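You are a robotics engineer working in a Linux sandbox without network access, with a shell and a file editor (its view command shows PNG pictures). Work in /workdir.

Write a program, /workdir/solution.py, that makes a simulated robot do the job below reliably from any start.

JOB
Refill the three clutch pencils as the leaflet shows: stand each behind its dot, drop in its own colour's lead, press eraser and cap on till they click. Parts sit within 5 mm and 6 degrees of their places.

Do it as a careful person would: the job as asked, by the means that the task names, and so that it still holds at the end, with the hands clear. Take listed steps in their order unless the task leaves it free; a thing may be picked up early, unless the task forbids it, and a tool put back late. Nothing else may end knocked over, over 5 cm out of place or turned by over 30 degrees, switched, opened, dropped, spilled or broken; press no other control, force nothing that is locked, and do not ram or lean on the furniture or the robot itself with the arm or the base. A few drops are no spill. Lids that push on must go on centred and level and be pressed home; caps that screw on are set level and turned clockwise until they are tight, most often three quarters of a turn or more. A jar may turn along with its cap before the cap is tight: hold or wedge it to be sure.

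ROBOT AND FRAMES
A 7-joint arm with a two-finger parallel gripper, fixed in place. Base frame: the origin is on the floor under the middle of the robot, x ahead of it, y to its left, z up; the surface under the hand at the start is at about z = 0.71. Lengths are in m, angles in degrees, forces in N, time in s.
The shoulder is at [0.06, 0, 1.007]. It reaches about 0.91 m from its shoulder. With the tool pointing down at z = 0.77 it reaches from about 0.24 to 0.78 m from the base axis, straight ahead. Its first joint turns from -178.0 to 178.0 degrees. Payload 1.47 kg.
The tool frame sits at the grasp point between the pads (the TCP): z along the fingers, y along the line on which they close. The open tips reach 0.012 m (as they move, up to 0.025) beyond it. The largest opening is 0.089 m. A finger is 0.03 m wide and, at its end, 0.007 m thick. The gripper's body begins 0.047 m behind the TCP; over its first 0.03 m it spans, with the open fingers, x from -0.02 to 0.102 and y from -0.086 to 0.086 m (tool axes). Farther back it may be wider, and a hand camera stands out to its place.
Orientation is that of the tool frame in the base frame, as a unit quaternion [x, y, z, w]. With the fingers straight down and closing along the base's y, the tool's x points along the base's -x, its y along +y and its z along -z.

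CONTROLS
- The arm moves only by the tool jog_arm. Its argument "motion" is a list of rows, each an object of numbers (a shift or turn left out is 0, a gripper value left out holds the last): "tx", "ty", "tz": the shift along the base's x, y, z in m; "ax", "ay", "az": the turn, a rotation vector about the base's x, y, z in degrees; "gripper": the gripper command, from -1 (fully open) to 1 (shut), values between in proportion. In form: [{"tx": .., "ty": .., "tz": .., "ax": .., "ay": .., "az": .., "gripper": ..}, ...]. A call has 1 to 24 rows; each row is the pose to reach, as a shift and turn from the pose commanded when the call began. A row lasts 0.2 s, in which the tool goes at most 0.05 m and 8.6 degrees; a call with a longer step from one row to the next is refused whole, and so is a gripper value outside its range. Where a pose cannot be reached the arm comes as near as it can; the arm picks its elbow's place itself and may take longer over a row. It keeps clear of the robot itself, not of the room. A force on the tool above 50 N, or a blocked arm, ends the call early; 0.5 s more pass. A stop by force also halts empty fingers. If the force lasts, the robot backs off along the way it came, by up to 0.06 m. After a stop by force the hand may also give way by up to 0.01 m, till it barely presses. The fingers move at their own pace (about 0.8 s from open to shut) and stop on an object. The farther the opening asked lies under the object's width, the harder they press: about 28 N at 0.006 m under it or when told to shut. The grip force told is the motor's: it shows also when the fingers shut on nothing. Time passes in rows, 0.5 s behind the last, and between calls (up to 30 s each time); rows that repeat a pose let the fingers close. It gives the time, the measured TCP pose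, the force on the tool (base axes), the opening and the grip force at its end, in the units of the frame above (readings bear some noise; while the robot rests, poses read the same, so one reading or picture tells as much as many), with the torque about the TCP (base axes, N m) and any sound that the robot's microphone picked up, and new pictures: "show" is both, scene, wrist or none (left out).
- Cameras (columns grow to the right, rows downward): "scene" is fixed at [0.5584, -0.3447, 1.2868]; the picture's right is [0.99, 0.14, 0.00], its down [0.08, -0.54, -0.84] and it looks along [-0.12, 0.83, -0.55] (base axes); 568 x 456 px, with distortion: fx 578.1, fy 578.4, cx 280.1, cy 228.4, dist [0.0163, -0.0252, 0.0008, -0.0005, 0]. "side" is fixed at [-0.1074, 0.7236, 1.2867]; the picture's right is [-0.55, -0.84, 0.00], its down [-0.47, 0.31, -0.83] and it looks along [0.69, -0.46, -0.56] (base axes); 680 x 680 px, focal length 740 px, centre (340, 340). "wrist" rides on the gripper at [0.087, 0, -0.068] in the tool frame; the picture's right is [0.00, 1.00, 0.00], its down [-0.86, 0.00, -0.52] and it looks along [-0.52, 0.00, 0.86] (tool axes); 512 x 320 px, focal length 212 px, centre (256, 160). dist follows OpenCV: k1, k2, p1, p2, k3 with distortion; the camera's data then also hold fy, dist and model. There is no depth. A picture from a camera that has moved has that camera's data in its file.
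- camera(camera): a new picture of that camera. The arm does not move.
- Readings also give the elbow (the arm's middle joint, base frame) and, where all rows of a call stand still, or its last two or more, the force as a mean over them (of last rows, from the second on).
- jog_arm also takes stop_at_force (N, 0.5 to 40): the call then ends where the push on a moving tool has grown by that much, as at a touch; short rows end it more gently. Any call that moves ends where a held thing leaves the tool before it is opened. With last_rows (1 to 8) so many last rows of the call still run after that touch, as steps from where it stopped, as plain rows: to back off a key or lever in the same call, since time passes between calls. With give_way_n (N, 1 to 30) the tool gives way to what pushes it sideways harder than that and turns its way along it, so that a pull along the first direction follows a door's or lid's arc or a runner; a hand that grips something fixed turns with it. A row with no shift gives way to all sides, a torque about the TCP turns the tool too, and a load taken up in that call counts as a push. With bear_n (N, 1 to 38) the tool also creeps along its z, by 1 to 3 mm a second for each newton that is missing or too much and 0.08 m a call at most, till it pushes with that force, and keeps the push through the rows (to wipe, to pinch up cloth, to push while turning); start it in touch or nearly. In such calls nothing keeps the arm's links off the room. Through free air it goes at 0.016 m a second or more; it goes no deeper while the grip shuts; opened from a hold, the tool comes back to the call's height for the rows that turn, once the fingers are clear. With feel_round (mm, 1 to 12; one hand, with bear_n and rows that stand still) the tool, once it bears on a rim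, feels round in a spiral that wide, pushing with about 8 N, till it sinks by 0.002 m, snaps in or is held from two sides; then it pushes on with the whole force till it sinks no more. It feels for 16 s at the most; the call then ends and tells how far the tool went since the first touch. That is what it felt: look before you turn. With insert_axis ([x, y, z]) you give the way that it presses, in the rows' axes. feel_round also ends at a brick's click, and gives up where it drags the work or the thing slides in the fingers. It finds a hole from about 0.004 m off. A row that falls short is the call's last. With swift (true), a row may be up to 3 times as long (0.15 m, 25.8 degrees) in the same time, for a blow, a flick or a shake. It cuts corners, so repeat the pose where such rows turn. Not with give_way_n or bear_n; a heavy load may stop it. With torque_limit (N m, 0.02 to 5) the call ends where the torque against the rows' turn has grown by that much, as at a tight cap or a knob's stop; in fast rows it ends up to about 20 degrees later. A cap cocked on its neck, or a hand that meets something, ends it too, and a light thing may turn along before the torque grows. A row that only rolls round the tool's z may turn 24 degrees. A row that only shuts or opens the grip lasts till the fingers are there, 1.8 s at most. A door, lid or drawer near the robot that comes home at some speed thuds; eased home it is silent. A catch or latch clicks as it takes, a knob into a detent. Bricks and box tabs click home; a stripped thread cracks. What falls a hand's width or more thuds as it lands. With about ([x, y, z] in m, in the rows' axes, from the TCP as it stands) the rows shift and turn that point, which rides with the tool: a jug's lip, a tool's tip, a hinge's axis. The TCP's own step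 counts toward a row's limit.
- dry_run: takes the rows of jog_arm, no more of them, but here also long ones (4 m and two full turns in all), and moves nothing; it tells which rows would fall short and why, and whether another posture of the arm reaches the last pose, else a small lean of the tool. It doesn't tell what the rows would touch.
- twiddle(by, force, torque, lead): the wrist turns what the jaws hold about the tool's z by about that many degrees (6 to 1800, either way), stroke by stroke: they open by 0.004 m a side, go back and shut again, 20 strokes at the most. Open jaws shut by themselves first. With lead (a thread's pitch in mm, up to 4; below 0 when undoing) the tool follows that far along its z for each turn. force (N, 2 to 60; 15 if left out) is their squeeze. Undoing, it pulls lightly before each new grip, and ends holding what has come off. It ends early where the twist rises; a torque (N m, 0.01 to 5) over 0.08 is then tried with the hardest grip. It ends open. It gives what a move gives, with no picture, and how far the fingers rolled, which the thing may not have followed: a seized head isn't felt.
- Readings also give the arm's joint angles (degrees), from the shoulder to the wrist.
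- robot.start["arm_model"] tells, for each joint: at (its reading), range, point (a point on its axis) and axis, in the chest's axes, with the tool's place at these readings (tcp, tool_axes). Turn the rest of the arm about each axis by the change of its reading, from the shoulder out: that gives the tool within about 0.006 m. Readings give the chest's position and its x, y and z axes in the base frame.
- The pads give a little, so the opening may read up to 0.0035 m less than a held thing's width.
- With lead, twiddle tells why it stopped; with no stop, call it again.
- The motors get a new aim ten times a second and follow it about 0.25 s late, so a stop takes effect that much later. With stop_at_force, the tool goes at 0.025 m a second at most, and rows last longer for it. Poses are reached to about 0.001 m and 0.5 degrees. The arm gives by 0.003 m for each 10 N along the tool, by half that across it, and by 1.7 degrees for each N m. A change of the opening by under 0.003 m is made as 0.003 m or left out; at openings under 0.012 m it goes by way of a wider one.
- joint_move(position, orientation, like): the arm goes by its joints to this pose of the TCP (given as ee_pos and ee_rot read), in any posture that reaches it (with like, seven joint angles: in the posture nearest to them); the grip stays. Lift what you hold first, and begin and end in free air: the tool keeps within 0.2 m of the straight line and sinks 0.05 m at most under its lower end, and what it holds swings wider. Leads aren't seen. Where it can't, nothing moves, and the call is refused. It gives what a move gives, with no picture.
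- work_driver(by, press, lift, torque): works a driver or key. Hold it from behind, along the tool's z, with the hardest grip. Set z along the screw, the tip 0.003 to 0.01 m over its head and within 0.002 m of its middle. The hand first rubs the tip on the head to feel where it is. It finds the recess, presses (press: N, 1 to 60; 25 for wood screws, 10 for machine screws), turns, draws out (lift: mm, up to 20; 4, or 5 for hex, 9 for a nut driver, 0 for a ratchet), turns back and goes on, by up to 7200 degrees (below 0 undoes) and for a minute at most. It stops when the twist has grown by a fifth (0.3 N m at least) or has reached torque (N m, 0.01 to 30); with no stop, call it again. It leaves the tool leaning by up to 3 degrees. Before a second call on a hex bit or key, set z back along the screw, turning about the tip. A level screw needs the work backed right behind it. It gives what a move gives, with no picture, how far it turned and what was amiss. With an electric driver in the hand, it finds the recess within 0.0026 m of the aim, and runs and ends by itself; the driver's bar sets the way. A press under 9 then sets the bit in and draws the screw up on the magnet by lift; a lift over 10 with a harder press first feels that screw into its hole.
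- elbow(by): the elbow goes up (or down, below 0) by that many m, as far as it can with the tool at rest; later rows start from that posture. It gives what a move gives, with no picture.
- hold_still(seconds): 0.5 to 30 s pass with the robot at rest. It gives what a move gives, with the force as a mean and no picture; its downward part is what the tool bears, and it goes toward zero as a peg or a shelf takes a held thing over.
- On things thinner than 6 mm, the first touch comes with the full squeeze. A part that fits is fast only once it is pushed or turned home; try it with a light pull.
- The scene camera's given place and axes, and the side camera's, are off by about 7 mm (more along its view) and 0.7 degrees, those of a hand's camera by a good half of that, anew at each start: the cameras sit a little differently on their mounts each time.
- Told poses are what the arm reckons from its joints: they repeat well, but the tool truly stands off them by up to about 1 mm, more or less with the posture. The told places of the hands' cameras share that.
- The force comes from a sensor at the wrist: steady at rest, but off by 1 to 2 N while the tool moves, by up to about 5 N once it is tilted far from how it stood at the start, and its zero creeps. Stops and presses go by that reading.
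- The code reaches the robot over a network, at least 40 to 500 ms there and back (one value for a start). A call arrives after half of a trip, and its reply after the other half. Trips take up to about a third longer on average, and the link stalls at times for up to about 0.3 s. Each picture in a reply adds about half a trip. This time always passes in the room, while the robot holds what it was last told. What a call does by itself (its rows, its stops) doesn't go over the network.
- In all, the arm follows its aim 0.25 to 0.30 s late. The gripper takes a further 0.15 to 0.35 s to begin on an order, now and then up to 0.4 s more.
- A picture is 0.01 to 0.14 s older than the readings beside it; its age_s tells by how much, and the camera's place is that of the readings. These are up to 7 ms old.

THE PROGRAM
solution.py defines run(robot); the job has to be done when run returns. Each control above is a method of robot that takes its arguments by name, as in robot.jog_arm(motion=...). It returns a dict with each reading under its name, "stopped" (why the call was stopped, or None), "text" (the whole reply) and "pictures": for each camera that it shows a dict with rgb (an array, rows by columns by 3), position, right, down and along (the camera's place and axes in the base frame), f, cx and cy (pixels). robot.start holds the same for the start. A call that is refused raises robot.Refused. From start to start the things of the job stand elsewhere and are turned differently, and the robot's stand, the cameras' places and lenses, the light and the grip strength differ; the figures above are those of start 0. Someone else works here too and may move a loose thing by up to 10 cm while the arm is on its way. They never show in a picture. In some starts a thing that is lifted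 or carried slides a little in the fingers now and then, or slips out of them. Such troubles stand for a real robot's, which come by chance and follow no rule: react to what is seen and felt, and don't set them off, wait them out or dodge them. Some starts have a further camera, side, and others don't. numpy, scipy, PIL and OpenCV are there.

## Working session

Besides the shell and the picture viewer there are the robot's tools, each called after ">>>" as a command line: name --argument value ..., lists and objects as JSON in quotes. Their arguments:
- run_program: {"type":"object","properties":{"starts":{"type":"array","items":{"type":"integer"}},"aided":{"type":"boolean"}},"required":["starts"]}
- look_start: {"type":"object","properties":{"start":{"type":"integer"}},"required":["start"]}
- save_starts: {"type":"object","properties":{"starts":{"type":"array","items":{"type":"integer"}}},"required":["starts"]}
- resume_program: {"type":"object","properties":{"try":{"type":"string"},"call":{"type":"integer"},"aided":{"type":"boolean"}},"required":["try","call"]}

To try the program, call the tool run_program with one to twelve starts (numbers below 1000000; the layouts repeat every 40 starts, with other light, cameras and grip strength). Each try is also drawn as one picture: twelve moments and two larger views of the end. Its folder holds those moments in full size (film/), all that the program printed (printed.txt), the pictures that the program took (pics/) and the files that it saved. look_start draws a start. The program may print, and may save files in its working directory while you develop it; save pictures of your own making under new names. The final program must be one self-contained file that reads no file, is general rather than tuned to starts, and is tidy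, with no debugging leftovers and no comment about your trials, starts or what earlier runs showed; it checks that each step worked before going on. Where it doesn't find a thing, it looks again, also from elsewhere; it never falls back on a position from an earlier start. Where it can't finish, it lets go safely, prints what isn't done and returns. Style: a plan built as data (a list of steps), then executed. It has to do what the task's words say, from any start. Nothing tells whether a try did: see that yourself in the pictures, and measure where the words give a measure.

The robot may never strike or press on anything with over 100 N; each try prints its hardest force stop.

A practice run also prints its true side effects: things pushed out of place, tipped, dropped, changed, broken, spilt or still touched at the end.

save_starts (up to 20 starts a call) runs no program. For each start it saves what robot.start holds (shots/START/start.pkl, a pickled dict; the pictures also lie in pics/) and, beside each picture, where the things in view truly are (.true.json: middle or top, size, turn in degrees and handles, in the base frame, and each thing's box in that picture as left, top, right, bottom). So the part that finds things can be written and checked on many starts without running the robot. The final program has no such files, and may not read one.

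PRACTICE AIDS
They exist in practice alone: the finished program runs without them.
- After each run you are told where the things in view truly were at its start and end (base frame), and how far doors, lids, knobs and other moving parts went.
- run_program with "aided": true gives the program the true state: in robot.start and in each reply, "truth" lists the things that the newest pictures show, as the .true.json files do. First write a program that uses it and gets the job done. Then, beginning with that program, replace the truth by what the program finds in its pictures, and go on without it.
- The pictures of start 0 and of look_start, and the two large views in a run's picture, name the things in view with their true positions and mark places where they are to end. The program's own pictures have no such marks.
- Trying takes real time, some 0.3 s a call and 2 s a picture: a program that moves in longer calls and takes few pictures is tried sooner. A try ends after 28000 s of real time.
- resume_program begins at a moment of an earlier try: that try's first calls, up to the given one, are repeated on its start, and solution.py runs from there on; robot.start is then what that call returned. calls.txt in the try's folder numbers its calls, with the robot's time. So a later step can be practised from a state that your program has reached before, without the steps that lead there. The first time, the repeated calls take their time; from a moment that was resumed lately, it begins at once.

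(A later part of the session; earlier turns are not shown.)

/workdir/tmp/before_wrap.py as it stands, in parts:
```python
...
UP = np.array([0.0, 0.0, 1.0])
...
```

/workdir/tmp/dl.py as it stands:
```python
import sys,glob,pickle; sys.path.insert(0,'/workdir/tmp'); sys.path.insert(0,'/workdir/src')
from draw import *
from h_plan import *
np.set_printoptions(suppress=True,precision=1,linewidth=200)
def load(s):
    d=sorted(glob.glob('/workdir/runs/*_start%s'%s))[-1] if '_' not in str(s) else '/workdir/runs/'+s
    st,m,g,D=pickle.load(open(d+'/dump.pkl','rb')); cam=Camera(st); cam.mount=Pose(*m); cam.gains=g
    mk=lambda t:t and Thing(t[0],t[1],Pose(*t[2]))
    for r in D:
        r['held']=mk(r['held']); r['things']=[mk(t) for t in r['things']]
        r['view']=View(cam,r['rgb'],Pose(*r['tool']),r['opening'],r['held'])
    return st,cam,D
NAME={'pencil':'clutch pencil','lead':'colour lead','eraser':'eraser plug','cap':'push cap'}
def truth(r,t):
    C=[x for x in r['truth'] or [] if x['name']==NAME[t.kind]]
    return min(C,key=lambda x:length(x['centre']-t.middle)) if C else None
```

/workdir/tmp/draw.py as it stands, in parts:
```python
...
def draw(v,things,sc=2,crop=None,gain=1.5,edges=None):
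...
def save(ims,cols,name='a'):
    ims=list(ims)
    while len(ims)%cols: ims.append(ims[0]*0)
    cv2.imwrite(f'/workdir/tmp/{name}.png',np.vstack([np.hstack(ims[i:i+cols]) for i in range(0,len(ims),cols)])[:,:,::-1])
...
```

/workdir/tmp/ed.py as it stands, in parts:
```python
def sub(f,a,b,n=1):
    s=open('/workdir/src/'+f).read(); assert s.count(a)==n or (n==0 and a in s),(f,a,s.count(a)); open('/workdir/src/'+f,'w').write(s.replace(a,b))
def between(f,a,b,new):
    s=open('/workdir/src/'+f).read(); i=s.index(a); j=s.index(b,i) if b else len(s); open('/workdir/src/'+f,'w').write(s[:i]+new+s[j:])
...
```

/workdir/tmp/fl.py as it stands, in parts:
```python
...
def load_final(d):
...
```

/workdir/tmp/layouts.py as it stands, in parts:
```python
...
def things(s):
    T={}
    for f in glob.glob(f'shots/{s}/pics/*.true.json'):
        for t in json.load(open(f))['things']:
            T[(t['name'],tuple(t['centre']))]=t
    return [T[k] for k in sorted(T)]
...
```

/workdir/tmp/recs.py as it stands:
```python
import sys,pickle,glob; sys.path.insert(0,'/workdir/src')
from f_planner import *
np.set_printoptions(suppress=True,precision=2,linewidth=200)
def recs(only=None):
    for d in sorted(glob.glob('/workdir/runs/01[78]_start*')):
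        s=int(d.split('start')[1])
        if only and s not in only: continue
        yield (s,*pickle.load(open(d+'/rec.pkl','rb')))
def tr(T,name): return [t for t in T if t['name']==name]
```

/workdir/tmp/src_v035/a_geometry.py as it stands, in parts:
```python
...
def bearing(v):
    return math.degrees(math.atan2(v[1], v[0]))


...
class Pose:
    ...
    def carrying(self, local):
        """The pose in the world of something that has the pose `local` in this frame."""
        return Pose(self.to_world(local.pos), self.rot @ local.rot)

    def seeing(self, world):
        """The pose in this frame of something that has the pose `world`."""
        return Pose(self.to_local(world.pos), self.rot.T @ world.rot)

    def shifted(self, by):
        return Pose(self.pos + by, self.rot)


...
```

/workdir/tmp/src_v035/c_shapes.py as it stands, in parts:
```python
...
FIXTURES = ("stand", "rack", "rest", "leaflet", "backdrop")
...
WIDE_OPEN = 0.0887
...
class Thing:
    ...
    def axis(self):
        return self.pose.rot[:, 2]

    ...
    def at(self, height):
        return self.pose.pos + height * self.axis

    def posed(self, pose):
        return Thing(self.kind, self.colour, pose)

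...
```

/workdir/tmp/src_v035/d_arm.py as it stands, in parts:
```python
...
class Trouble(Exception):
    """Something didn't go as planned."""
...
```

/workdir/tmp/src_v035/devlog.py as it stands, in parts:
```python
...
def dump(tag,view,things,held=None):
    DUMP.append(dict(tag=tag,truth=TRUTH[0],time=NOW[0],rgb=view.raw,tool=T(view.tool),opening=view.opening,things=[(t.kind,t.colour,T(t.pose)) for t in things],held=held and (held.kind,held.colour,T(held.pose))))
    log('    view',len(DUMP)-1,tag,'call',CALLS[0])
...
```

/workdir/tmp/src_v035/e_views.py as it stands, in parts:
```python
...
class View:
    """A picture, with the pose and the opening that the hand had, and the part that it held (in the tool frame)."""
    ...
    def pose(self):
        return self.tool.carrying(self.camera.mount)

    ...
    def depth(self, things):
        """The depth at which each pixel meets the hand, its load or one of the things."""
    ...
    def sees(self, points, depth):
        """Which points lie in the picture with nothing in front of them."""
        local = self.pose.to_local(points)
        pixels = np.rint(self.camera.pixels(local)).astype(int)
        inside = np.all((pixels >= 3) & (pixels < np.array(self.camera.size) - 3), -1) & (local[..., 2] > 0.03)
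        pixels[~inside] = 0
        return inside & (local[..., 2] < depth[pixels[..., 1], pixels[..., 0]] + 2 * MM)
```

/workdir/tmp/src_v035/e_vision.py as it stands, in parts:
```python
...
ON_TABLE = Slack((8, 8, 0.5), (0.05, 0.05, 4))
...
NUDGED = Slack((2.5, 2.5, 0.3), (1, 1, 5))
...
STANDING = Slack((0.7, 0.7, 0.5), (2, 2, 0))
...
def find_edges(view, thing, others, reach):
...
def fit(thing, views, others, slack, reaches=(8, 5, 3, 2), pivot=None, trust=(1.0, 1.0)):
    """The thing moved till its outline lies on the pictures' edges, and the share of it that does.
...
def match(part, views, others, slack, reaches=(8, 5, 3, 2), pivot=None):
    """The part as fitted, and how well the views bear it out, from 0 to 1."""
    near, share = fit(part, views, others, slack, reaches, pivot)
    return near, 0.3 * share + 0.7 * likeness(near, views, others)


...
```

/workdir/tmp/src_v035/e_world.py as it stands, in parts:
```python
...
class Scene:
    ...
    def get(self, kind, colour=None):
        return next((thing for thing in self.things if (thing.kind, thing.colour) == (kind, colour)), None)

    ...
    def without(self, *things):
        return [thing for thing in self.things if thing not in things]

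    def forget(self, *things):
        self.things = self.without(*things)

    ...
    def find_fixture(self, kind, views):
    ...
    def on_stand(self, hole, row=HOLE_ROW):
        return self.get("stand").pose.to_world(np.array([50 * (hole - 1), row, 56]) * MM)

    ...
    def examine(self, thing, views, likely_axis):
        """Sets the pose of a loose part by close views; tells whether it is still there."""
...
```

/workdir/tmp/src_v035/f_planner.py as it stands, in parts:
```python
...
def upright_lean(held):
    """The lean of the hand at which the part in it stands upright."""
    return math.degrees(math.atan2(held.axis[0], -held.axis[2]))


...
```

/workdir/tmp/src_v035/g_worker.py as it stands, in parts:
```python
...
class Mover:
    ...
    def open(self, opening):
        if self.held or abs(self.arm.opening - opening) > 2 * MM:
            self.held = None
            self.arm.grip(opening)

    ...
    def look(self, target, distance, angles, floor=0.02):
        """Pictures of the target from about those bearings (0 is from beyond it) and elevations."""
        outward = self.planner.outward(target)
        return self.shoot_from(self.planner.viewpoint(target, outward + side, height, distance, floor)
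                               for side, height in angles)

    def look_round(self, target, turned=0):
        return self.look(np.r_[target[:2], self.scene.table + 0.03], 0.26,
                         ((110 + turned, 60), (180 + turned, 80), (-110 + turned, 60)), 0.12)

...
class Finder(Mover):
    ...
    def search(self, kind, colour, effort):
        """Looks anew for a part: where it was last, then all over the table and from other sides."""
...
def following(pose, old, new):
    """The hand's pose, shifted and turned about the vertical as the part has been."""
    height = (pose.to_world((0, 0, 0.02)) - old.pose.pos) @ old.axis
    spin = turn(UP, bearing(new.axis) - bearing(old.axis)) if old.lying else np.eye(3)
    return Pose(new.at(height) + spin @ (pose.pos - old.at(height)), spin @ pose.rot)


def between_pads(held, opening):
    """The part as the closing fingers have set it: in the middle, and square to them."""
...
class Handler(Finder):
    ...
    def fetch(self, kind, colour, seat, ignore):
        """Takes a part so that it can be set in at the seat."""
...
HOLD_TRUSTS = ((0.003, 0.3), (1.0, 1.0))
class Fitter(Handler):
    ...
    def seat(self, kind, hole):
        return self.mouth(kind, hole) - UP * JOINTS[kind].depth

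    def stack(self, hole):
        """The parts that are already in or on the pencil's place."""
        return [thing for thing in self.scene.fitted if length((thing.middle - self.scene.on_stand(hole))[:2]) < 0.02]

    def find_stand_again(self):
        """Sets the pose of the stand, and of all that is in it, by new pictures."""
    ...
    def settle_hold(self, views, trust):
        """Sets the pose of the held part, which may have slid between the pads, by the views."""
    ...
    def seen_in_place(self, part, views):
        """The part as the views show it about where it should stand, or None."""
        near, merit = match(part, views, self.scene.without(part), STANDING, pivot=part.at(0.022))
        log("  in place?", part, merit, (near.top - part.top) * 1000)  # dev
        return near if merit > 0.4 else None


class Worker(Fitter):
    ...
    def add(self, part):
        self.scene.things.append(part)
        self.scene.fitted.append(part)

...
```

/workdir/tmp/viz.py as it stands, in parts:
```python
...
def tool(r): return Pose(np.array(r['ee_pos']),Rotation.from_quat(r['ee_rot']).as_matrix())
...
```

```bash
cd /workdir/tmp && cat draw.py | head -40; cat > t164.py <<'E'
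from fl import *
import copy
w,P=load_final('035_start164'); sc=w.scene; cam=w.camera
I={n:i for i,(n,_,_) in enumerate(P)}
def V(n,op=WIDE_OPEN,held=None): return View(cam,P[I[n]][1],P[I[n]][2],op,held)
print('stand',sc.get('stand').pose.pos*1000,bearing(sc.get('stand').pose.rot[:,0]),sc.dots, 'mount',(cam.mount.pos-cam.told_mount.pos)*1000)
sc.things=[t for t in sc.things if t.kind in FIXTURES or (t.kind,t.colour)==('cap','green')]
pen={}
for hole,ns in ((1,(92,95)),(0,(129,132)),(2,(169,171))):
    p=Thing('pencil',sc.dots[hole],Pose(sc.on_stand(hole)-UP*.044,np.eye(3)))
    near,m=match(p,[V(n) for n in ns],sc.things,STANDING,pivot=p.at(.022))
    print(near,m,near.top*1000,near.middle*1000); pen[hole]=near; sc.things.append(near); sc.fitted.append(near)
for hole in (1,0,2):
    e=Thing('eraser',None,Pose(pen[hole].top-UP*.006,np.eye(3))); sc.things.append(e); sc.fitted.append(e)
    if hole<2:
        c=Thing('cap',sc.dots[hole],Pose(pen[hole].top+UP*(.010-.024),np.eye(3))); sc.things.append(c); sc.fitted.append(c)
pickle.dump((w.camera.mount,w.camera.gains),open('/tmp/x.pkl','wb'))
cap=sc.get('cap','green'); print('cap',cap.middle*1000,bearing(cap.axis))
print(sc.examine(cap,[V(506),V(512)],np.zeros(3)),cap.middle*1000,bearing(cap.axis),cap.axis[2])
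v=V(518,.04); near,merit=match(cap,[v],sc.without(cap),NUDGED,(6,4,3,2)); print('last look',merit,near.middle*1000,bearing(near.axis))
grasp=following(v.tool.shifted(UP*-.03),cap,near)
held=between_pads(near.posed(grasp.seeing(near.pose)),.0125); print('held',held.pose.pos*1000,upright_lean(held))
sc.forget(cap)
class F(Fitter):
    def __init__(s): pass
f=F(); f.held=held
for ns,tr in (((531,533),HOLD_TRUSTS[0]),((572,574),HOLD_TRUSTS[1])):
    vs=[V(n,.0125,f.held) for n in ns]
    f.settle_hold(vs,tr); print(ns,'held',f.held.pose.pos*1000,upright_lean(f.held))
    mouth=pen[2].top+UP*.01
    print(' mouth seen',[x.sees(np.array([mouth,mouth-UP*.015]),x.depth([])) for x in vs], [ (x.tool.pos*1000) for x in vs])
    near,share=fit(pen[2],vs,sc.without(pen[2]),STANDING,pivot=pen[2].at(.022)); print(' pencil',share,(near.top-pen[2].top)*1000)
if __name__=='__main__':
    old=sc.get('stand')
    for a,b in (((622,624,632,635,638,641),(645,648,652)),):
        print(sc.find_fixture('stand',[V(n) for n in a])); st=sc.get('stand'); print(st.pose.pos*1000,bearing(st.pose.rot[:,0]))
        st.pose=fit(st,[V(n) for n in b],[],ON_TABLE,(4,3,2))[0].pose; print(st.pose.pos*1000,bearing(st.pose.rot[:,0]))
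        for t in sc.fitted: t.pose=st.pose.carrying(old.pose.seeing(t.pose))
    print('green',pen[2].top*1000)
    vs=[V(n,.0125) for n in (678,681)]
    near,share=fit(pen[2],vs,sc.without(pen[2]),STANDING,pivot=pen[2].at(.022)); print(' pencil',share,(near.top-pen[2].top)*1000)
    for x in vs:
        e=find_edges(x,pen[2],sc.without(pen[2]),3); print(len(e.weights),e.weights.sum(), x.pose.pos*1000)
E
python3 t164.py
```

```text
import sys; sys.path.insert(0,'/workdir/src'); sys.path.insert(0,'/workdir/tmp')
from recs import *
def draw(v,things,sc=2,crop=None,gain=1.5,edges=None):
    im=cv2.resize((v.rgb*gain).clip(0,255).astype(np.uint8),None,fx=sc,fy=sc,interpolation=cv2.INTER_CUBIC)
    P=lambda uv:np.rint(((uv+.5)*sc-.5)*16).astype(np.int32)
    for t in things:
        for pc in t.pieces:
            X=t.pose.to_world(pc.corners)
            if v.pose.to_local(X)[:,2].min()<.02: continue
            uv=v.project(X)
            if len(X)<=8:
                for i in range(len(X)):
                    for j in range(i):
                        if ((np.abs(pc.corners[[i,j]]@pc.planes[:,:3].T+pc.planes[:,3])<1e-6).all(0)).sum()>=2: cv2.line(im,tuple(map(int,P(uv[i]))),tuple(map(int,P(uv[j]))),(255,255,0),1,cv2.LINE_AA,4)
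            else: cv2.polylines(im,[P(cv2.convexHull(uv.astype(np.float32))[:,0])],True,(0,255,255) if pc is not t.pieces[0] else (255,40,40),1,cv2.LINE_AA,4)
    for e,t in edges or []:
        uv=v.project(t.pose.to_world(e.points)); uv=uv-e.normals*e.misses(t.pose,v.pose)[:,None]
        for p,w in zip(uv,e.weights): cv2.circle(im,tuple(map(int,P(p))),16,(int(255*(1-w)),int(255*w),0),-1,cv2.LINE_AA,4)
    if crop is not None:
        c,r=crop; c=np.rint((v.project(c)+.5)*sc).astype(int).clip(0,[im.shape[1],im.shape[0]]); im=cv2.copyMakeBorder(im,r,r,r,r,0)[c[1]:c[1]+2*r,c[0]:c[0]+2*r].copy()
    return im
def save(ims,cols,name='a'):
    ims=list(ims)
    while len(ims)%cols: ims.append(ims[0]*0)
    cv2.imwrite(f'/workdir/tmp/{name}.png',np.vstack([np.hstack(ims[i:i+cols]) for i in range(0,len(ims),cols)])[:,:,::-1])
def mkviews(cam,L): return [(tag,View(cam,r['pictures']['wrist']['rgb'],tool_pose(r),r['opening'])) for tag,r in L]
stand [373.4 282.1 709.3] 166.84199829255806 ('pink', 'blue', 'green') mount [-3.7 -3.2 -7.8]
the blue pencil 0.8058991284469568 [371.8 276.3 846.5] [371.8 276.3 783.5]
the pink pencil 0.7959813331004935 [420.1 264.2 846.7] [420.3 264.4 783.7]
the green pencil 0.7220230642306062 [323.5 292.  846.6] [323.3 289.4 783.6]
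cap [467.3 147.6 727.5] -117.10570737985944
True [467.5 147.3 727.4] -116.90628156425028 0.007490960693420504
last look 0.8853498919581837 [467.6 147.4 727.3] -117.1816037701051
held [-35.9  -0.   28.5] 78.95428018779361
(531, 533) held [-40.1   0.2  28.2] 79.69800163294893
 mouth seen [array([False, False]), array([False, False])] [array([299.6, 303.1, 908.4]), array([342.2, 315.3, 908.6])]
 pencil 0.0 [0. 0. 0.]
(572, 574) held [-39.9   1.4  28. ] 79.9734825170576
 mouth seen [array([False, False]), array([False, False])] [array([296.8, 289.8, 909.7]), array([327.4, 320.7, 910.2])]
 pencil 0.17295616272148423 [-1.6 -1.5  0. ]
True
[373.3 282.  709.4] 166.88550238108638
[373.4 282.  709.4] 166.81325994275164
green [323.5 291.9 846.7]
 pencil 0.5406485115435201 [ 0.3 -6.   0.2]
159 83.49270126734336 [431.7 374.5 889.1]
161 104.54468678639398 [400.4 404.1 887.6]
```

```bash
cd /workdir/tmp && cat > t164b.py <<'E'
from fl import *
w,P=load_final('035_start164'); sc=w.scene; cam=w.camera
I={n:i for i,(n,_,_) in enumerate(P)}
def V(n,op=WIDE_OPEN,held=None): return View(cam,P[I[n]][1],P[I[n]][2],op,held)
sc.things=[t for t in sc.things if t.kind in FIXTURES]
pen={}
for hole,ns in ((1,(92,95)),(0,(129,132)),(2,(169,171))):
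    p=Thing('pencil',sc.dots[hole],Pose(sc.on_stand(hole)-UP*.044,np.eye(3)))
    near,m=match(p,[V(n) for n in ns],sc.things,STANDING,pivot=p.at(.022)); pen[hole]=near; sc.things.append(near)
p=Thing('pencil','green',Pose(sc.on_stand(2)-UP*.044,np.eye(3))); print('upright',p.top*1000)
ims=[]
for ns,op in (((169,171),WIDE_OPEN),((189,191),.005),((216,219),.005),((243,246),.005),((282,284),.007),((319,321),.007),((417,419),.007),((453,455),.0125),((492,494),.0125),((635,638,641),WIDE_OPEN),((645,648,652),WIDE_OPEN),((678,681),.0125)):
    vs=[V(n,op) for n in ns]
    near,share=fit(p,vs,sc.without(pen[2]),STANDING,pivot=p.at(.022)); print(ns,'%.2f'%share,(near.top-p.top)*1000,(near.at(.044)-p.at(.044))*1000)
    if ns[0] in (169,243,417):
        ims+=[draw(v,[near],4,(near.at(.09),220),1.6) for v in vs]
save(ims,2)
E
python3 t164b.py
```

```text
upright [323.3 287.6 847.3]
(169, 171) 0.66 [ 0.2  4.4 -0.7] [-0.2  1.  -0.6]
(189, 191) 0.53 [ 0.1  4.6 -0.2] [-0.5  1.  -0.1]
(216, 219) 0.54 [-0.1  4.4 -0.3] [-0.2  1.1 -0.2]
(243, 246) 0.46 [-0.9  4.  -0.3] [-0.   0.7 -0.2]
(282, 284) 0.68 [ 1.1 -0.9 -0. ] [ 0.3 -0.6 -0. ]
(319, 321) 0.55 [-0.8 -1.2  0.4] [-0.2 -0.6  0.4]
(417, 419) 0.52 [-0.  -1.2 -0.7] [ 0.4 -0.6 -0.7]
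(453, 455) 0.26 [ 0.4 -1.1  0. ] [ 0.  -0.5  0. ]
(492, 494) 0.39 [ 0.8 -0.4 -0. ] [ 0.1 -0.4 -0. ]
(635, 638, 641) 0.45 [-0.3  1.1  0.1] [-0.  -0.1  0.1]
(645, 648, 652) 0.53 [ 1.  -0.6 -0.3] [ 0.2 -0.4 -0.3]
(678, 681) 0.48 [ 0.3 -1.8 -0.1] [ 0.4 -0.6 -0.1]
```

View /workdir/tmp/a.png

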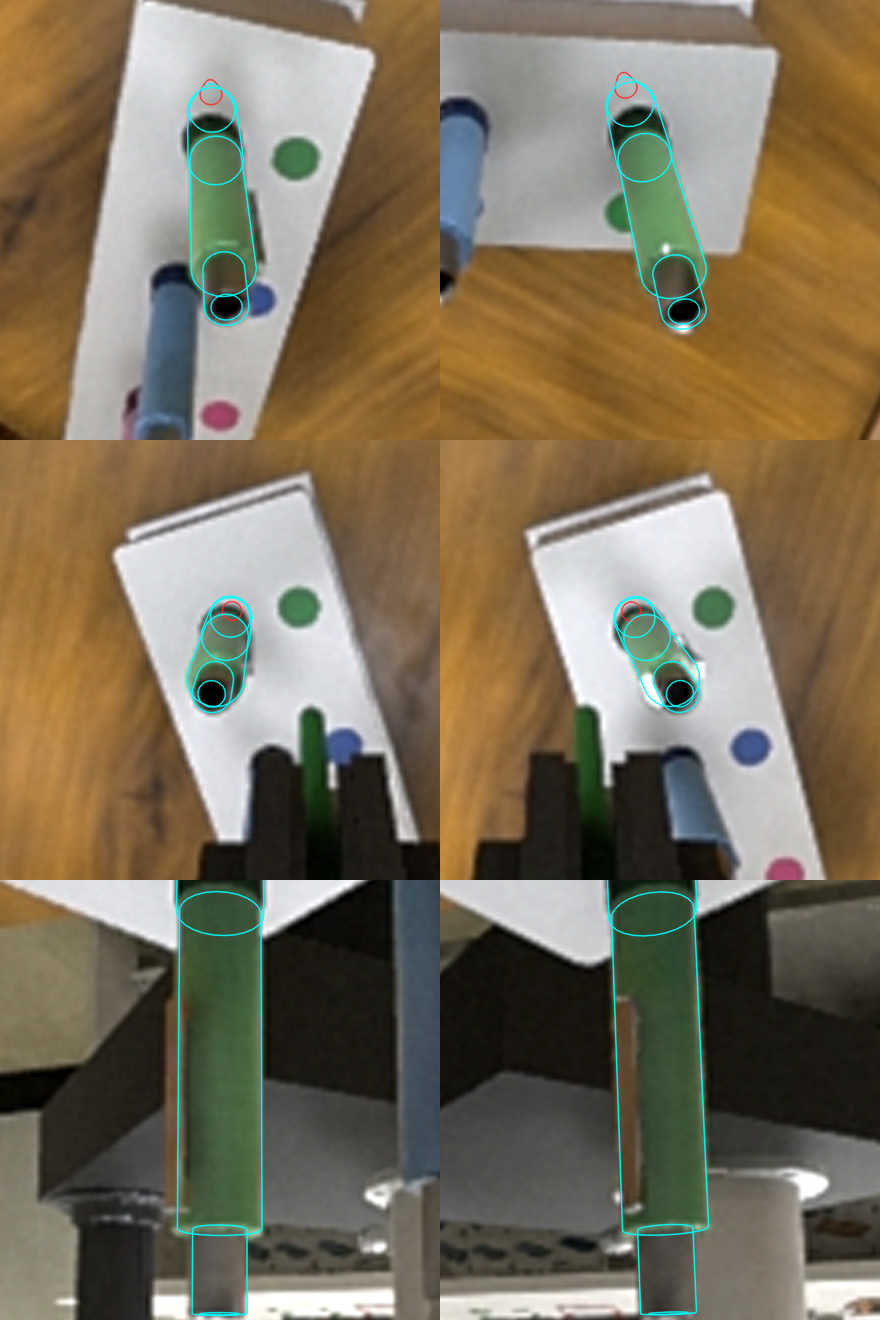

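```bash
cd /workdir && cat tmp/ed.py && grep -n "dev$" src/g_worker.py src/h_plan.py | cut -c1-200 | tail -30; grep -n "look_at_top\|seen_in_place\|self.pencils" src/*.py
```

```text
def sub(f,a,b,n=1):
    s=open('/workdir/src/'+f).read(); assert s.count(a)==n or (n==0 and a in s),(f,a,s.count(a)); open('/workdir/src/'+f,'w').write(s.replace(a,b))
def between(f,a,b,new):
    s=open('/workdir/src/'+f).read(); i=s.index(a); j=s.index(b,i) if b else len(s); open('/workdir/src/'+f,'w').write(s[:i]+new+s[j:])
G='g_worker.py'
src/g_worker.py:118:            log("  short by", (pose.pos - self.arm.pose.pos) * 1000)  # dev
src/g_worker.py:124:        dump(sys._getframe(1).f_code.co_name, View(self.camera, rgb, self.arm.pose, self.arm.opening), self.scene.things, self.held)  # dev
src/g_worker.py:137:                log("  no view:", sys.exc_info()[1])  # dev
src/g_worker.py:188:        log("calibrated", miss, (self.camera.mount.pos - self.camera.told_mount.pos) * 1000, exact.pose.pos * 1000)  # dev
src/g_worker.py:207:        log("  search", kind, colour, effort)  # dev
src/g_worker.py:276:            log("  last look blind")  # dev
src/g_worker.py:279:        log("  last look", merit, (near.middle - part.middle) * 1000, wrap(bearing(near.axis) - bearing(part.axis)) * part.lying)  # dev
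src/g_worker.py:297:            log("  touch", touched, error * 1000, (self.arm.pose.pos - pose.pos) * 1000)  # dev
src/g_worker.py:304:        log("  gripped", part, self.arm.opening * 1000, (self.arm.pose.pos - pose.pos) * 1000)  # dev
src/g_worker.py:317:        log("  park at", station.pose.pos * 1000)  # dev
src/g_worker.py:332:            log("  grasp", part, station and ("fitting" if fitting else "spare", "lean %.0f" % upright_lean(part.posed(station.pose.seeing(part.pose))), round(station.opening * 100
src/g_worker.py:394:        log("  stand moved", (stand.pose.pos - old.pose.pos) * 1000)  # dev
src/g_worker.py:410:                    log("  hover", back * 1000, height * 1000)  # dev
src/g_worker.py:422:        log("  in hand", share, "tip", (near.pose.pos - held.pose.pos) @ frame * 1000, "lean", upright_lean(near) - upright_lean(held))  # dev
src/g_worker.py:439:            log("  base", share, "moved", shift * 1000, "off hole", (self.target + shift - self.scene.on_stand(hole)) * 1000)  # dev
src/g_worker.py:462:            log("  tap", toward, aside, "depth", self.depth() * 1000, "off", (self.load.pose.pos - spot)[:2] * 1000)  # dev
src/g_worker.py:476:            log("  setting", station.posture.round(), "side %.0f" % bearing(np.cross(station.pose.rot[:, 1], -UP)))  # dev
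src/g_worker.py:480:                log("  blocked:", sys.exc_info()[1])  # dev
src/g_worker.py:505:            log("  released at depth", self.depth() * 1000)  # dev
src/g_worker.py:519:            log("  press", force, (self.arm.pose.pos - home.pos) * 1000)  # dev
src/g_worker.py:538:        log("  in place?", part, merit, (near.top - part.top) * 1000)  # dev
src/g_worker.py:574:        log("  lead left", left)  # dev
src/g_worker.py:602:                log("  tidy:", sys.exc_info()[1])  # dev
src/h_plan.py:30:        log("STEP", step.text, "cpu %.0f" % time.process_time())  # dev
src/h_plan.py:36:            log("TROUBLE", trouble)  # dev
src/h_plan.py:45:    try:  # dev
src/h_plan.py:46:        execute(worker, undone)  # dev
src/h_plan.py:47:    finally:  # dev
src/h_plan.py:48:        log("END cpu %.0f" % time.process_time()); save_dump(robot.start, worker.camera)  # dev
src/h_plan.py:49:def execute(worker, undone):  # dev
src/g_worker.py:372:        self.pencils, self.target, self.stand_in_doubt = {}, None, False
src/g_worker.py:378:        return self.pencils[hole].top + UP * (kind == "cap") * (LENGTH["eraser"] - JOINTS["eraser"].depth)
src/g_worker.py:436:            base = self.scene.get("stand") if self.held.kind == "pencil" else self.pencils[hole]
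src/g_worker.py:535:    def seen_in_place(self, part, views):
src/g_worker.py:549:    def look_at_top(self, part):
src/g_worker.py:560:        views = self.look_at_top(pencil)
src/g_worker.py:562:        self.pencils[hole] = self.seen_in_place(pencil, views)
src/g_worker.py:563:        if not self.pencils[hole]:
src/g_worker.py:565:        self.add(self.pencils[hole])
src/g_worker.py:590:        views = [view for cap in caps[:1] for view in self.look_at_top(cap)]
src/g_worker.py:592:            if not self.seen_in_place(cap, views) and not self.seen_in_place(cap, self.look_at_top(cap)):
```

```bash
cd /workdir && sed -n 365,612p src/g_worker.py; python3 - <<'E'
import glob,re,numpy as np
S=[]
for f in sorted(glob.glob('/workdir/runs/*/log.txt')):
    if int(f.split('/')[-2][:3])<22: continue
    step=None
    for l in open(f):
        if 'STEP' in l: step=l.split('STEP')[1].split()[0:3]
        m=re.search(r'base ([\d.]+) moved \[(.*?)\]',l)
        if m and step and step[0]!='stand': S.append((step[2],float(m[1]),np.linalg.norm(np.array(m[2].split(),float))))
for k in ('lead','eraser','cap'):
    a=np.array([s[1:] for s in S if s[0]==k]); print(k,len(a),'share',np.percentile(a[:,0],[0,5,50]),'shift',np.percentile(a[:,1],[50,90,99,100]))
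E
```

```text
class Fitter(Handler):
    """Brings parts into their places."""

    def __init__(self, robot):
        super().__init__(robot)
        self.pencils, self.target, self.stand_in_doubt = {}, None, False

    def mouth(self, kind, hole):
        """The middle of the opening that a part of the kind goes into; for a cap, of the eraser's top."""
        if kind == "pencil":
            return self.scene.on_stand(hole)
        return self.pencils[hole].top + UP * (kind == "cap") * (LENGTH["eraser"] - JOINTS["eraser"].depth)

    def seat(self, kind, hole):
        return self.mouth(kind, hole) - UP * JOINTS[kind].depth

    def stack(self, hole):
        """The parts that are already in or on the pencil's place."""
        return [thing for thing in self.scene.fitted if length((thing.middle - self.scene.on_stand(hole))[:2]) < 0.02]

    def find_stand_again(self):
        """Sets the pose of the stand, and of all that is in it, by new pictures."""
        old = self.scene.get("stand")
        if not self.scene.find_fixture("stand", self.sweep(self.SWEEPS[0]) + self.look_round(old.pose.pos)):
            raise Trouble("the stand isn't to be seen")
        stand = self.scene.get("stand")
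        stand.pose = fit(stand, self.look_round(stand.pose.pos, 45), [], ON_TABLE, (4, 3, 2))[0].pose
        log("  stand moved", (stand.pose.pos - old.pose.pos) * 1000)  # dev
        for thing in self.scene.fitted:
            thing.pose = stand.pose.carrying(old.pose.seeing(thing.pose))
        self.stand_in_doubt = False

    def hovers(self, station, mouth):
        """A pose over the opening, two for pictures beside that, and whether these show the opening past the hand."""
        _, aside, ahead = station.pose.rot.T
        points, blank, blind = np.array([mouth, mouth - UP * 0.015]), np.zeros(self.camera.rays.shape), None
        for back, height in product((0, 0.03, 0.06, 0.1), (0.012, 0.02, 0.03, 0.045, 0.07)):
            over = station.pose.shifted(UP * (JOINTS[self.held.kind].depth + height))
            sides = [over.shifted(way * 0.022 * aside - back * ahead) for way in (1, -1)]
            if all(self.planner.room(pose, self.cloud) > 2 * MM and self.planner.reaches(pose)
                   for pose in sides + [over]):
                views = [View(self.camera, blank, side, self.arm.opening, self.held) for side in sides]
                if all(view.sees(points, view.depth([])).all() for view in views):
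                    log("  hover", back * 1000, height * 1000)  # dev
                    return over, sides, True
                blind = blind or (over, sides, False)
        return blind or self.give_up(station, "the hand has no room over the opening")

    def settle_hold(self, views, trust):
        """Sets the pose of the held part, which may have slid between the pads, by the views."""
        held = Thing(self.held.kind, self.held.colour or "any", self.held.pose)
        pads = held.at(((0, 0, 0.02) - held.pose.pos) @ held.axis)
        frame = np.column_stack([np.cross((0, 1, 0), held.axis), (0, 1, 0), held.axis])
        near, share = fit(held, [view.from_tool() for view in views], [], Slack((0.7, 0.4, 2), (0.4, 2, 0), frame),
                          (12, 8, 5, 3, 2), pads, trust)
        log("  in hand", share, "tip", (near.pose.pos - held.pose.pos) @ frame * 1000, "lean", upright_lean(near) - upright_lean(held))  # dev
        if share > 0.3:
            self.held = self.held.posed(near.pose)

    def aim(self, station, hole, trust):
        """Goes over the opening; sets the held part's pose and the target under it by pictures from either side."""
        self.target, views = self.mouth(self.held.kind, hole), []
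        over, sides, shown = self.hovers(station, self.target)
        self.travel(station)
        for side in sides:
            self.lower(station, side)
            views.append(self.shoot())
        self.settle_hold(views, trust)
        if shown:
            base = self.scene.get("stand") if self.held.kind == "pencil" else self.pencils[hole]
            near, share = fit(base, views, self.scene.without(base), STANDING, pivot=base.at(0.022))
            shift = near.pose.to_world(base.pose.to_local(self.target)) - self.target
            log("  base", share, "moved", shift * 1000, "off hole", (self.target + shift - self.scene.on_stand(hole)) * 1000)  # dev
            if share < 0.2 or length(shift) > 6 * MM:
                self.stand_in_doubt = True
                raise Trouble(f"{base} isn't where it was")
            self.target = self.target + shift * (share > 0.45)
        self.lower(station, over)

    def depth(self):
        """How far the lower end of the held part is under the target."""
        return self.target[2] - self.load.pose.pos[2]

    def at_depth(self, depth):
        return self.arm.pose.shifted(UP * (self.depth() - depth))

    def tap(self, station):
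        """Feels for the opening with the lower end of the held part; tells whether that has gone in."""
        joint, side = JOINTS[self.held.kind], bearing(np.cross(station.pose.rot[:, 1], -UP))
        rot, clear, clicks = hand_axes(side, upright_lean(self.held)), 3 * MM + joint.play, self.arm.clicks
        for toward, aside in TRIES:
            spot = self.target + joint.play * (toward * heading(side) + aside * heading(side + 90))
            pose = pose_with(self.held.pose.pos, spot, rot)
            self.move(pose.shifted(UP * clear), 0.004, 4)
            self.move(pose.shifted(UP * -(joint.entered + 2 * MM)), MM, 2.5)
            log("  tap", toward, aside, "depth", self.depth() * 1000, "off", (self.load.pose.pos - spot)[:2] * 1000)  # dev
            if self.depth() > joint.entered or self.arm.clicks > clicks:
                return True
            clear = max(clear, 3 * MM - self.depth())
            self.move(self.at_depth(-clear), 0.004)
        return False

    def enter(self, hole):
        """Brings the lower end of the held part into its opening."""
        rounds = list(HOLD_TRUSTS)
        for _ in range(8):
            station = rounds and self.planner.setting(self.held, self.seat(self.held.kind, hole), self.stack(hole))[1]
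            if not station:
                break
            log("  setting", station.posture.round(), "side %.0f" % bearing(np.cross(station.pose.rot[:, 1], -UP)))  # dev
            try:
                self.aim(station, hole, rounds[0])
            except Blocked:
                log("  blocked:", sys.exc_info()[1])  # dev
                continue
            if self.tap(station):
                return
            self.planner.shunned.append(station.pose)
            rounds.pop(0)
        if not rounds:
            self.stand_in_doubt = True
            self.held = self.held.reversed() if self.held.kind == "cap" else self.held
        raise Trouble(f"{self.held} doesn't go in")

    def put_in(self, kind, colour, hole, finish):
        """Fetches a part, enters it, finishes the stroke and lets go.

        A part that slips out over its opening may have landed in it, and is left to the step's own check; a lead, which
        can't be seen in there, only if it had already entered.
        """
        if self.stand_in_doubt:
            self.find_stand_again()
        self.fetch(kind, colour, self.seat(kind, hole), self.stack(hole))
        try:
            self.go_low(self.planner.line_toward(self.scene.get("stand"), self.arm.pose))
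            self.enter(hole)
            finish()
            part = self.load
            log("  released at depth", self.depth() * 1000)  # dev
        except Slipped as slip:
            part, off = slip.part, slip.part.pose.pos - self.mouth(kind, hole)
            if length(off[:2]) > 0.012 or (kind == "lead" and off[2] > -MM):
                raise
            print(slip)
        self.open(2 * RADIUS[kind] + 12 * MM)
        return part

    def press(self, home, clicks):
        """Pushes ever harder toward the pose till there has been a further click, or nothing is under the hand."""
        for force in PRESSES:
            if self.arm.clicks > clicks or not self.move(home.shifted(UP * -(5 + 0.4 * force) * MM), MM, force):
                break
            log("  press", force, (self.arm.pose.pos - home.pos) * 1000)  # dev

    def push_from_above(self, part, clicks):
        """Feels for the part's top with the shut fingertips, and presses on it."""
        poses = [(0.0, pose_with((0, 0, fingertip(0)), part.top, hand_axes(side, 0))) for side in range(0, 360, 15)]
        stack = [thing for thing in self.scene.things if thing.distance(part.top[None]) < 0.015]
        station = cheapest(poses, lambda pose: self.planner.station(pose, 0.0, None, stack))[1]
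        if not station:
            raise Trouble("the fingers have no room to press")
        self.travel(station)
        self.open(0.0)
        if not self.move(station.pose.shifted(UP * -2 * MM), 1.5 * MM, 2.5):
            self.last_seen[part.kind, part.colour] = part.middle
            raise Trouble(f"{part} isn't on the pencil")
        self.press(station.pose, clicks)

    def seen_in_place(self, part, views):
        """The part as the views show it about where it should stand, or None."""
        near, merit = match(part, views, self.scene.without(part), STANDING, pivot=part.at(0.022))
        log("  in place?", part, merit, (near.top - part.top) * 1000)  # dev
        return near if merit > 0.4 else None


class Worker(Fitter):
    """Does the steps of the plan."""

    def add(self, part):
        self.scene.things.append(part)
        self.scene.fitted.append(part)

    def look_at_top(self, part):
        return self.look(part.top, 0.17, ((130, 40), (-130, 40))) or self.look_round(part.top)

    def stand_pencil(self, kind, hole):
        def finish():
            self.move(self.at_depth(JOINTS[kind].depth - 4 * MM), 0.003, 5)
            self.move(self.arm.pose.shifted(UP * -0.008), MM, 3)

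        self.put_in(kind, self.scene.dots[hole], hole, finish)
        pencil = Thing(kind, self.scene.dots[hole], Pose(self.seat(kind, hole), np.eye(3)))
        self.scene.things.append(pencil)
        views = self.look_at_top(pencil)
        self.scene.forget(pencil)
        self.pencils[hole] = self.seen_in_place(pencil, views)
        if not self.pencils[hole]:
            raise Trouble(f"{pencil} doesn't stand in its hole")
        self.add(self.pencils[hole])

    def drop_lead(self, kind, hole):
        def finish():
            self.move(self.at_depth(JOINTS[kind].depth), 0.002, 3)

        lead = self.put_in(kind, self.scene.dots[hole], hole, finish)
        self.move(self.arm.pose.shifted(UP * 0.02), 0.01)
        left = likeness(lead, [self.shoot()], self.scene.things)
        log("  lead left", left)  # dev
        if left > 0.5:
            raise Trouble(f"{lead} sticks out of its pencil")

    def press_on(self, kind, hole):
        colour, clicks = self.scene.dots[hole] if kind == "cap" else None, self.arm.clicks
        self.put_in(kind, colour, hole, lambda: self.press(self.at_depth(JOINTS[kind].depth), clicks))
        part = Thing(kind, colour, Pose(self.seat(kind, hole), np.eye(3)))
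        if self.arm.clicks == clicks:
            self.push_from_above(part, clicks)
        if self.arm.clicks == clicks:
            raise Trouble(f"{part} doesn't click")
        self.add(part)

    def look_over(self):
        caps = [thing for thing in self.scene.fitted if thing.kind == "cap"]
        views = [view for cap in caps[:1] for view in self.look_at_top(cap)]
        for cap in caps:
            if not self.seen_in_place(cap, views) and not self.seen_in_place(cap, self.look_at_top(cap)):
                raise Trouble(f"{cap} isn't to be seen on its pencil")

    def tidy_up(self):
        """Lays down what the hand holds, if need be right under it, and takes the hand clear."""
        for _ in range(4):
            try:
                if self.held:
                    self.park()
            except Trouble:
                log("  tidy:", sys.exc_info()[1])  # dev
                continue
        if self.held:
            self.arm.move(self.arm.pose.shifted(UP * -0.3), 0.005, 3)
            self.last_seen[self.held.kind, self.held.colour] = self.load.middle
            self.open(self.arm.opening + 0.01)
        self.rise()
lead 162 share [0.43 0.48 0.58] shift [0.6745267  1.06291743 1.56769604 3.67287353]
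eraser 161 share [0.43 0.54 0.68] shift [0.83666003 1.81383571 3.39434717 3.60693776]
cap 155 share [0.22 0.37 0.56] shift [1.20415946 2.42816048 3.24842562 4.31856458]
```

```bash
cd /workdir/tmp && python3 - <<'E'
from ed import *
sub(G,'''        for thing in self.scene.fitted:
            thing.pose = stand.pose.carrying(old.pose.seeing(thing.pose))
        self.stand_in_doubt = False
''','''        carry_along(self.scene.fitted, old.pose, stand.pose)
        self.stand_in_doubt = False

    def look_at_top(self, part):
        return self.look(part.top, 0.17, ((130, 40), (-130, 40))) or self.look_round(part.top)

    def measure(self, hole):
        """Sets the lean of a pencil, which any touch may change, by new pictures; tells whether they show it."""
        pencil = self.pencils[hole]
        upright = pencil.posed(Pose(self.seat("pencil", hole), np.eye(3)))
        near = self.seen_in_place(upright, self.look_at_top(pencil), pencil)
        if near:
            carry_along(self.stack(hole), pencil.pose, near.pose)
        return bool(near)
''')
sub(G,'''    def seen_in_place(self, part, views):
        """The part as the views show it about where it should stand, or None."""
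        near, merit = match(part, views, self.scene.without(part), STANDING, pivot=part.at(0.022))
''','''    def seen_in_place(self, part, views, *instead_of):
        """The part as the views show it about where it should stand, or None."""
        near, merit = match(part, views, self.scene.without(part, *instead_of), STANDING, pivot=part.at(0.022))
''')
sub(G,'''    def look_at_top(self, part):
        return self.look(part.top, 0.17, ((130, 40), (-130, 40))) or self.look_round(part.top)

    def stand_pencil''','''    def stand_pencil''')
between(G,'''        pencil = Thing(kind, self.scene.dots[hole], Pose(self.seat(kind, hole), np.eye(3)))
        self.scene.things.append(pencil)''','''
    def drop_lead''','''        self.pencils[hole] = pencil = Thing(kind, self.scene.dots[hole], Pose(self.seat(kind, hole), np.eye(3)))
        self.add(pencil)
        if not self.measure(hole):
            self.scene.forget(self.scene.fitted.pop())
            raise Trouble(f"{pencil} doesn't stand in its hole")
''')
sub(G,'''            self.find_stand_again()
        self.fetch(''','''            self.find_stand_again()
        if kind != "pencil":
            self.measure(hole)
        self.fetch(''')
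sub(G,'''

class Fitter(Handler):''','''

def carry_along(things, old, new):
    """Moves the things as what bears them has moved, from the old pose to the new one."""
    for thing in things:
        thing.pose = new.carrying(old.seeing(thing.pose))


class Fitter(Handler):''')
E
cd /workdir && python3 build.py dev && sed -n 360,415p src/g_worker.py
```

```text
2031 lines
# Where to try for the opening, in steps of the play: toward the camera, which sees depth worst, and across.
TRIES = ((0, 0), (1, 0), (-1, 0), (0, 1), (0, -1), (2, 0), (-2, 0), (1.3, 1.3), (-1.3, -1.3), (1.3, -1.3), (-1.3, 1.3))
PRESSES = (5, 10, 17, 25, 33, 40)
# A held part's ends tell most about its pose; its width, a doubtful sign of its distance, counts in a second round.
HOLD_TRUSTS = ((0.003, 0.3), (1.0, 1.0))


def carry_along(things, old, new):
    """Moves the things as what bears them has moved, from the old pose to the new one."""
    for thing in things:
        thing.pose = new.carrying(old.seeing(thing.pose))


class Fitter(Handler):
    """Brings parts into their places."""

    def __init__(self, robot):
        super().__init__(robot)
        self.pencils, self.target, self.stand_in_doubt = {}, None, False

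    def mouth(self, kind, hole):
        """The middle of the opening that a part of the kind goes into; for a cap, of the eraser's top."""
        if kind == "pencil":
            return self.scene.on_stand(hole)
        return self.pencils[hole].top + UP * (kind == "cap") * (LENGTH["eraser"] - JOINTS["eraser"].depth)

    def seat(self, kind, hole):
        return self.mouth(kind, hole) - UP * JOINTS[kind].depth

    def stack(self, hole):
        """The parts that are already in or on the pencil's place."""
        return [thing for thing in self.scene.fitted if length((thing.middle - self.scene.on_stand(hole))[:2]) < 0.02]

    def find_stand_again(self):
        """Sets the pose of the stand, and of all that is in it, by new pictures."""
        old = self.scene.get("stand")
        if not self.scene.find_fixture("stand", self.sweep(self.SWEEPS[0]) + self.look_round(old.pose.pos)):
            raise Trouble("the stand isn't to be seen")
        stand = self.scene.get("stand")
        stand.pose = fit(stand, self.look_round(stand.pose.pos, 45), [], ON_TABLE, (4, 3, 2))[0].pose
        log("  stand moved", (stand.pose.pos - old.pose.pos) * 1000)  # dev
        carry_along(self.scene.fitted, old.pose, stand.pose)
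        self.stand_in_doubt = False

    def look_at_top(self, part):
        return self.look(part.top, 0.17, ((130, 40), (-130, 40))) or self.look_round(part.top)

    def measure(self, hole):
        """Sets the lean of a pencil, which any touch may change, by new pictures; tells whether they show it."""
        pencil = self.pencils[hole]
        upright = pencil.posed(Pose(self.seat("pencil", hole), np.eye(3)))
        near = self.seen_in_place(upright, self.look_at_top(pencil), pencil)
        if near:
            carry_along(self.stack(hole), pencil.pose, near.pose)
        return bool(near)
```

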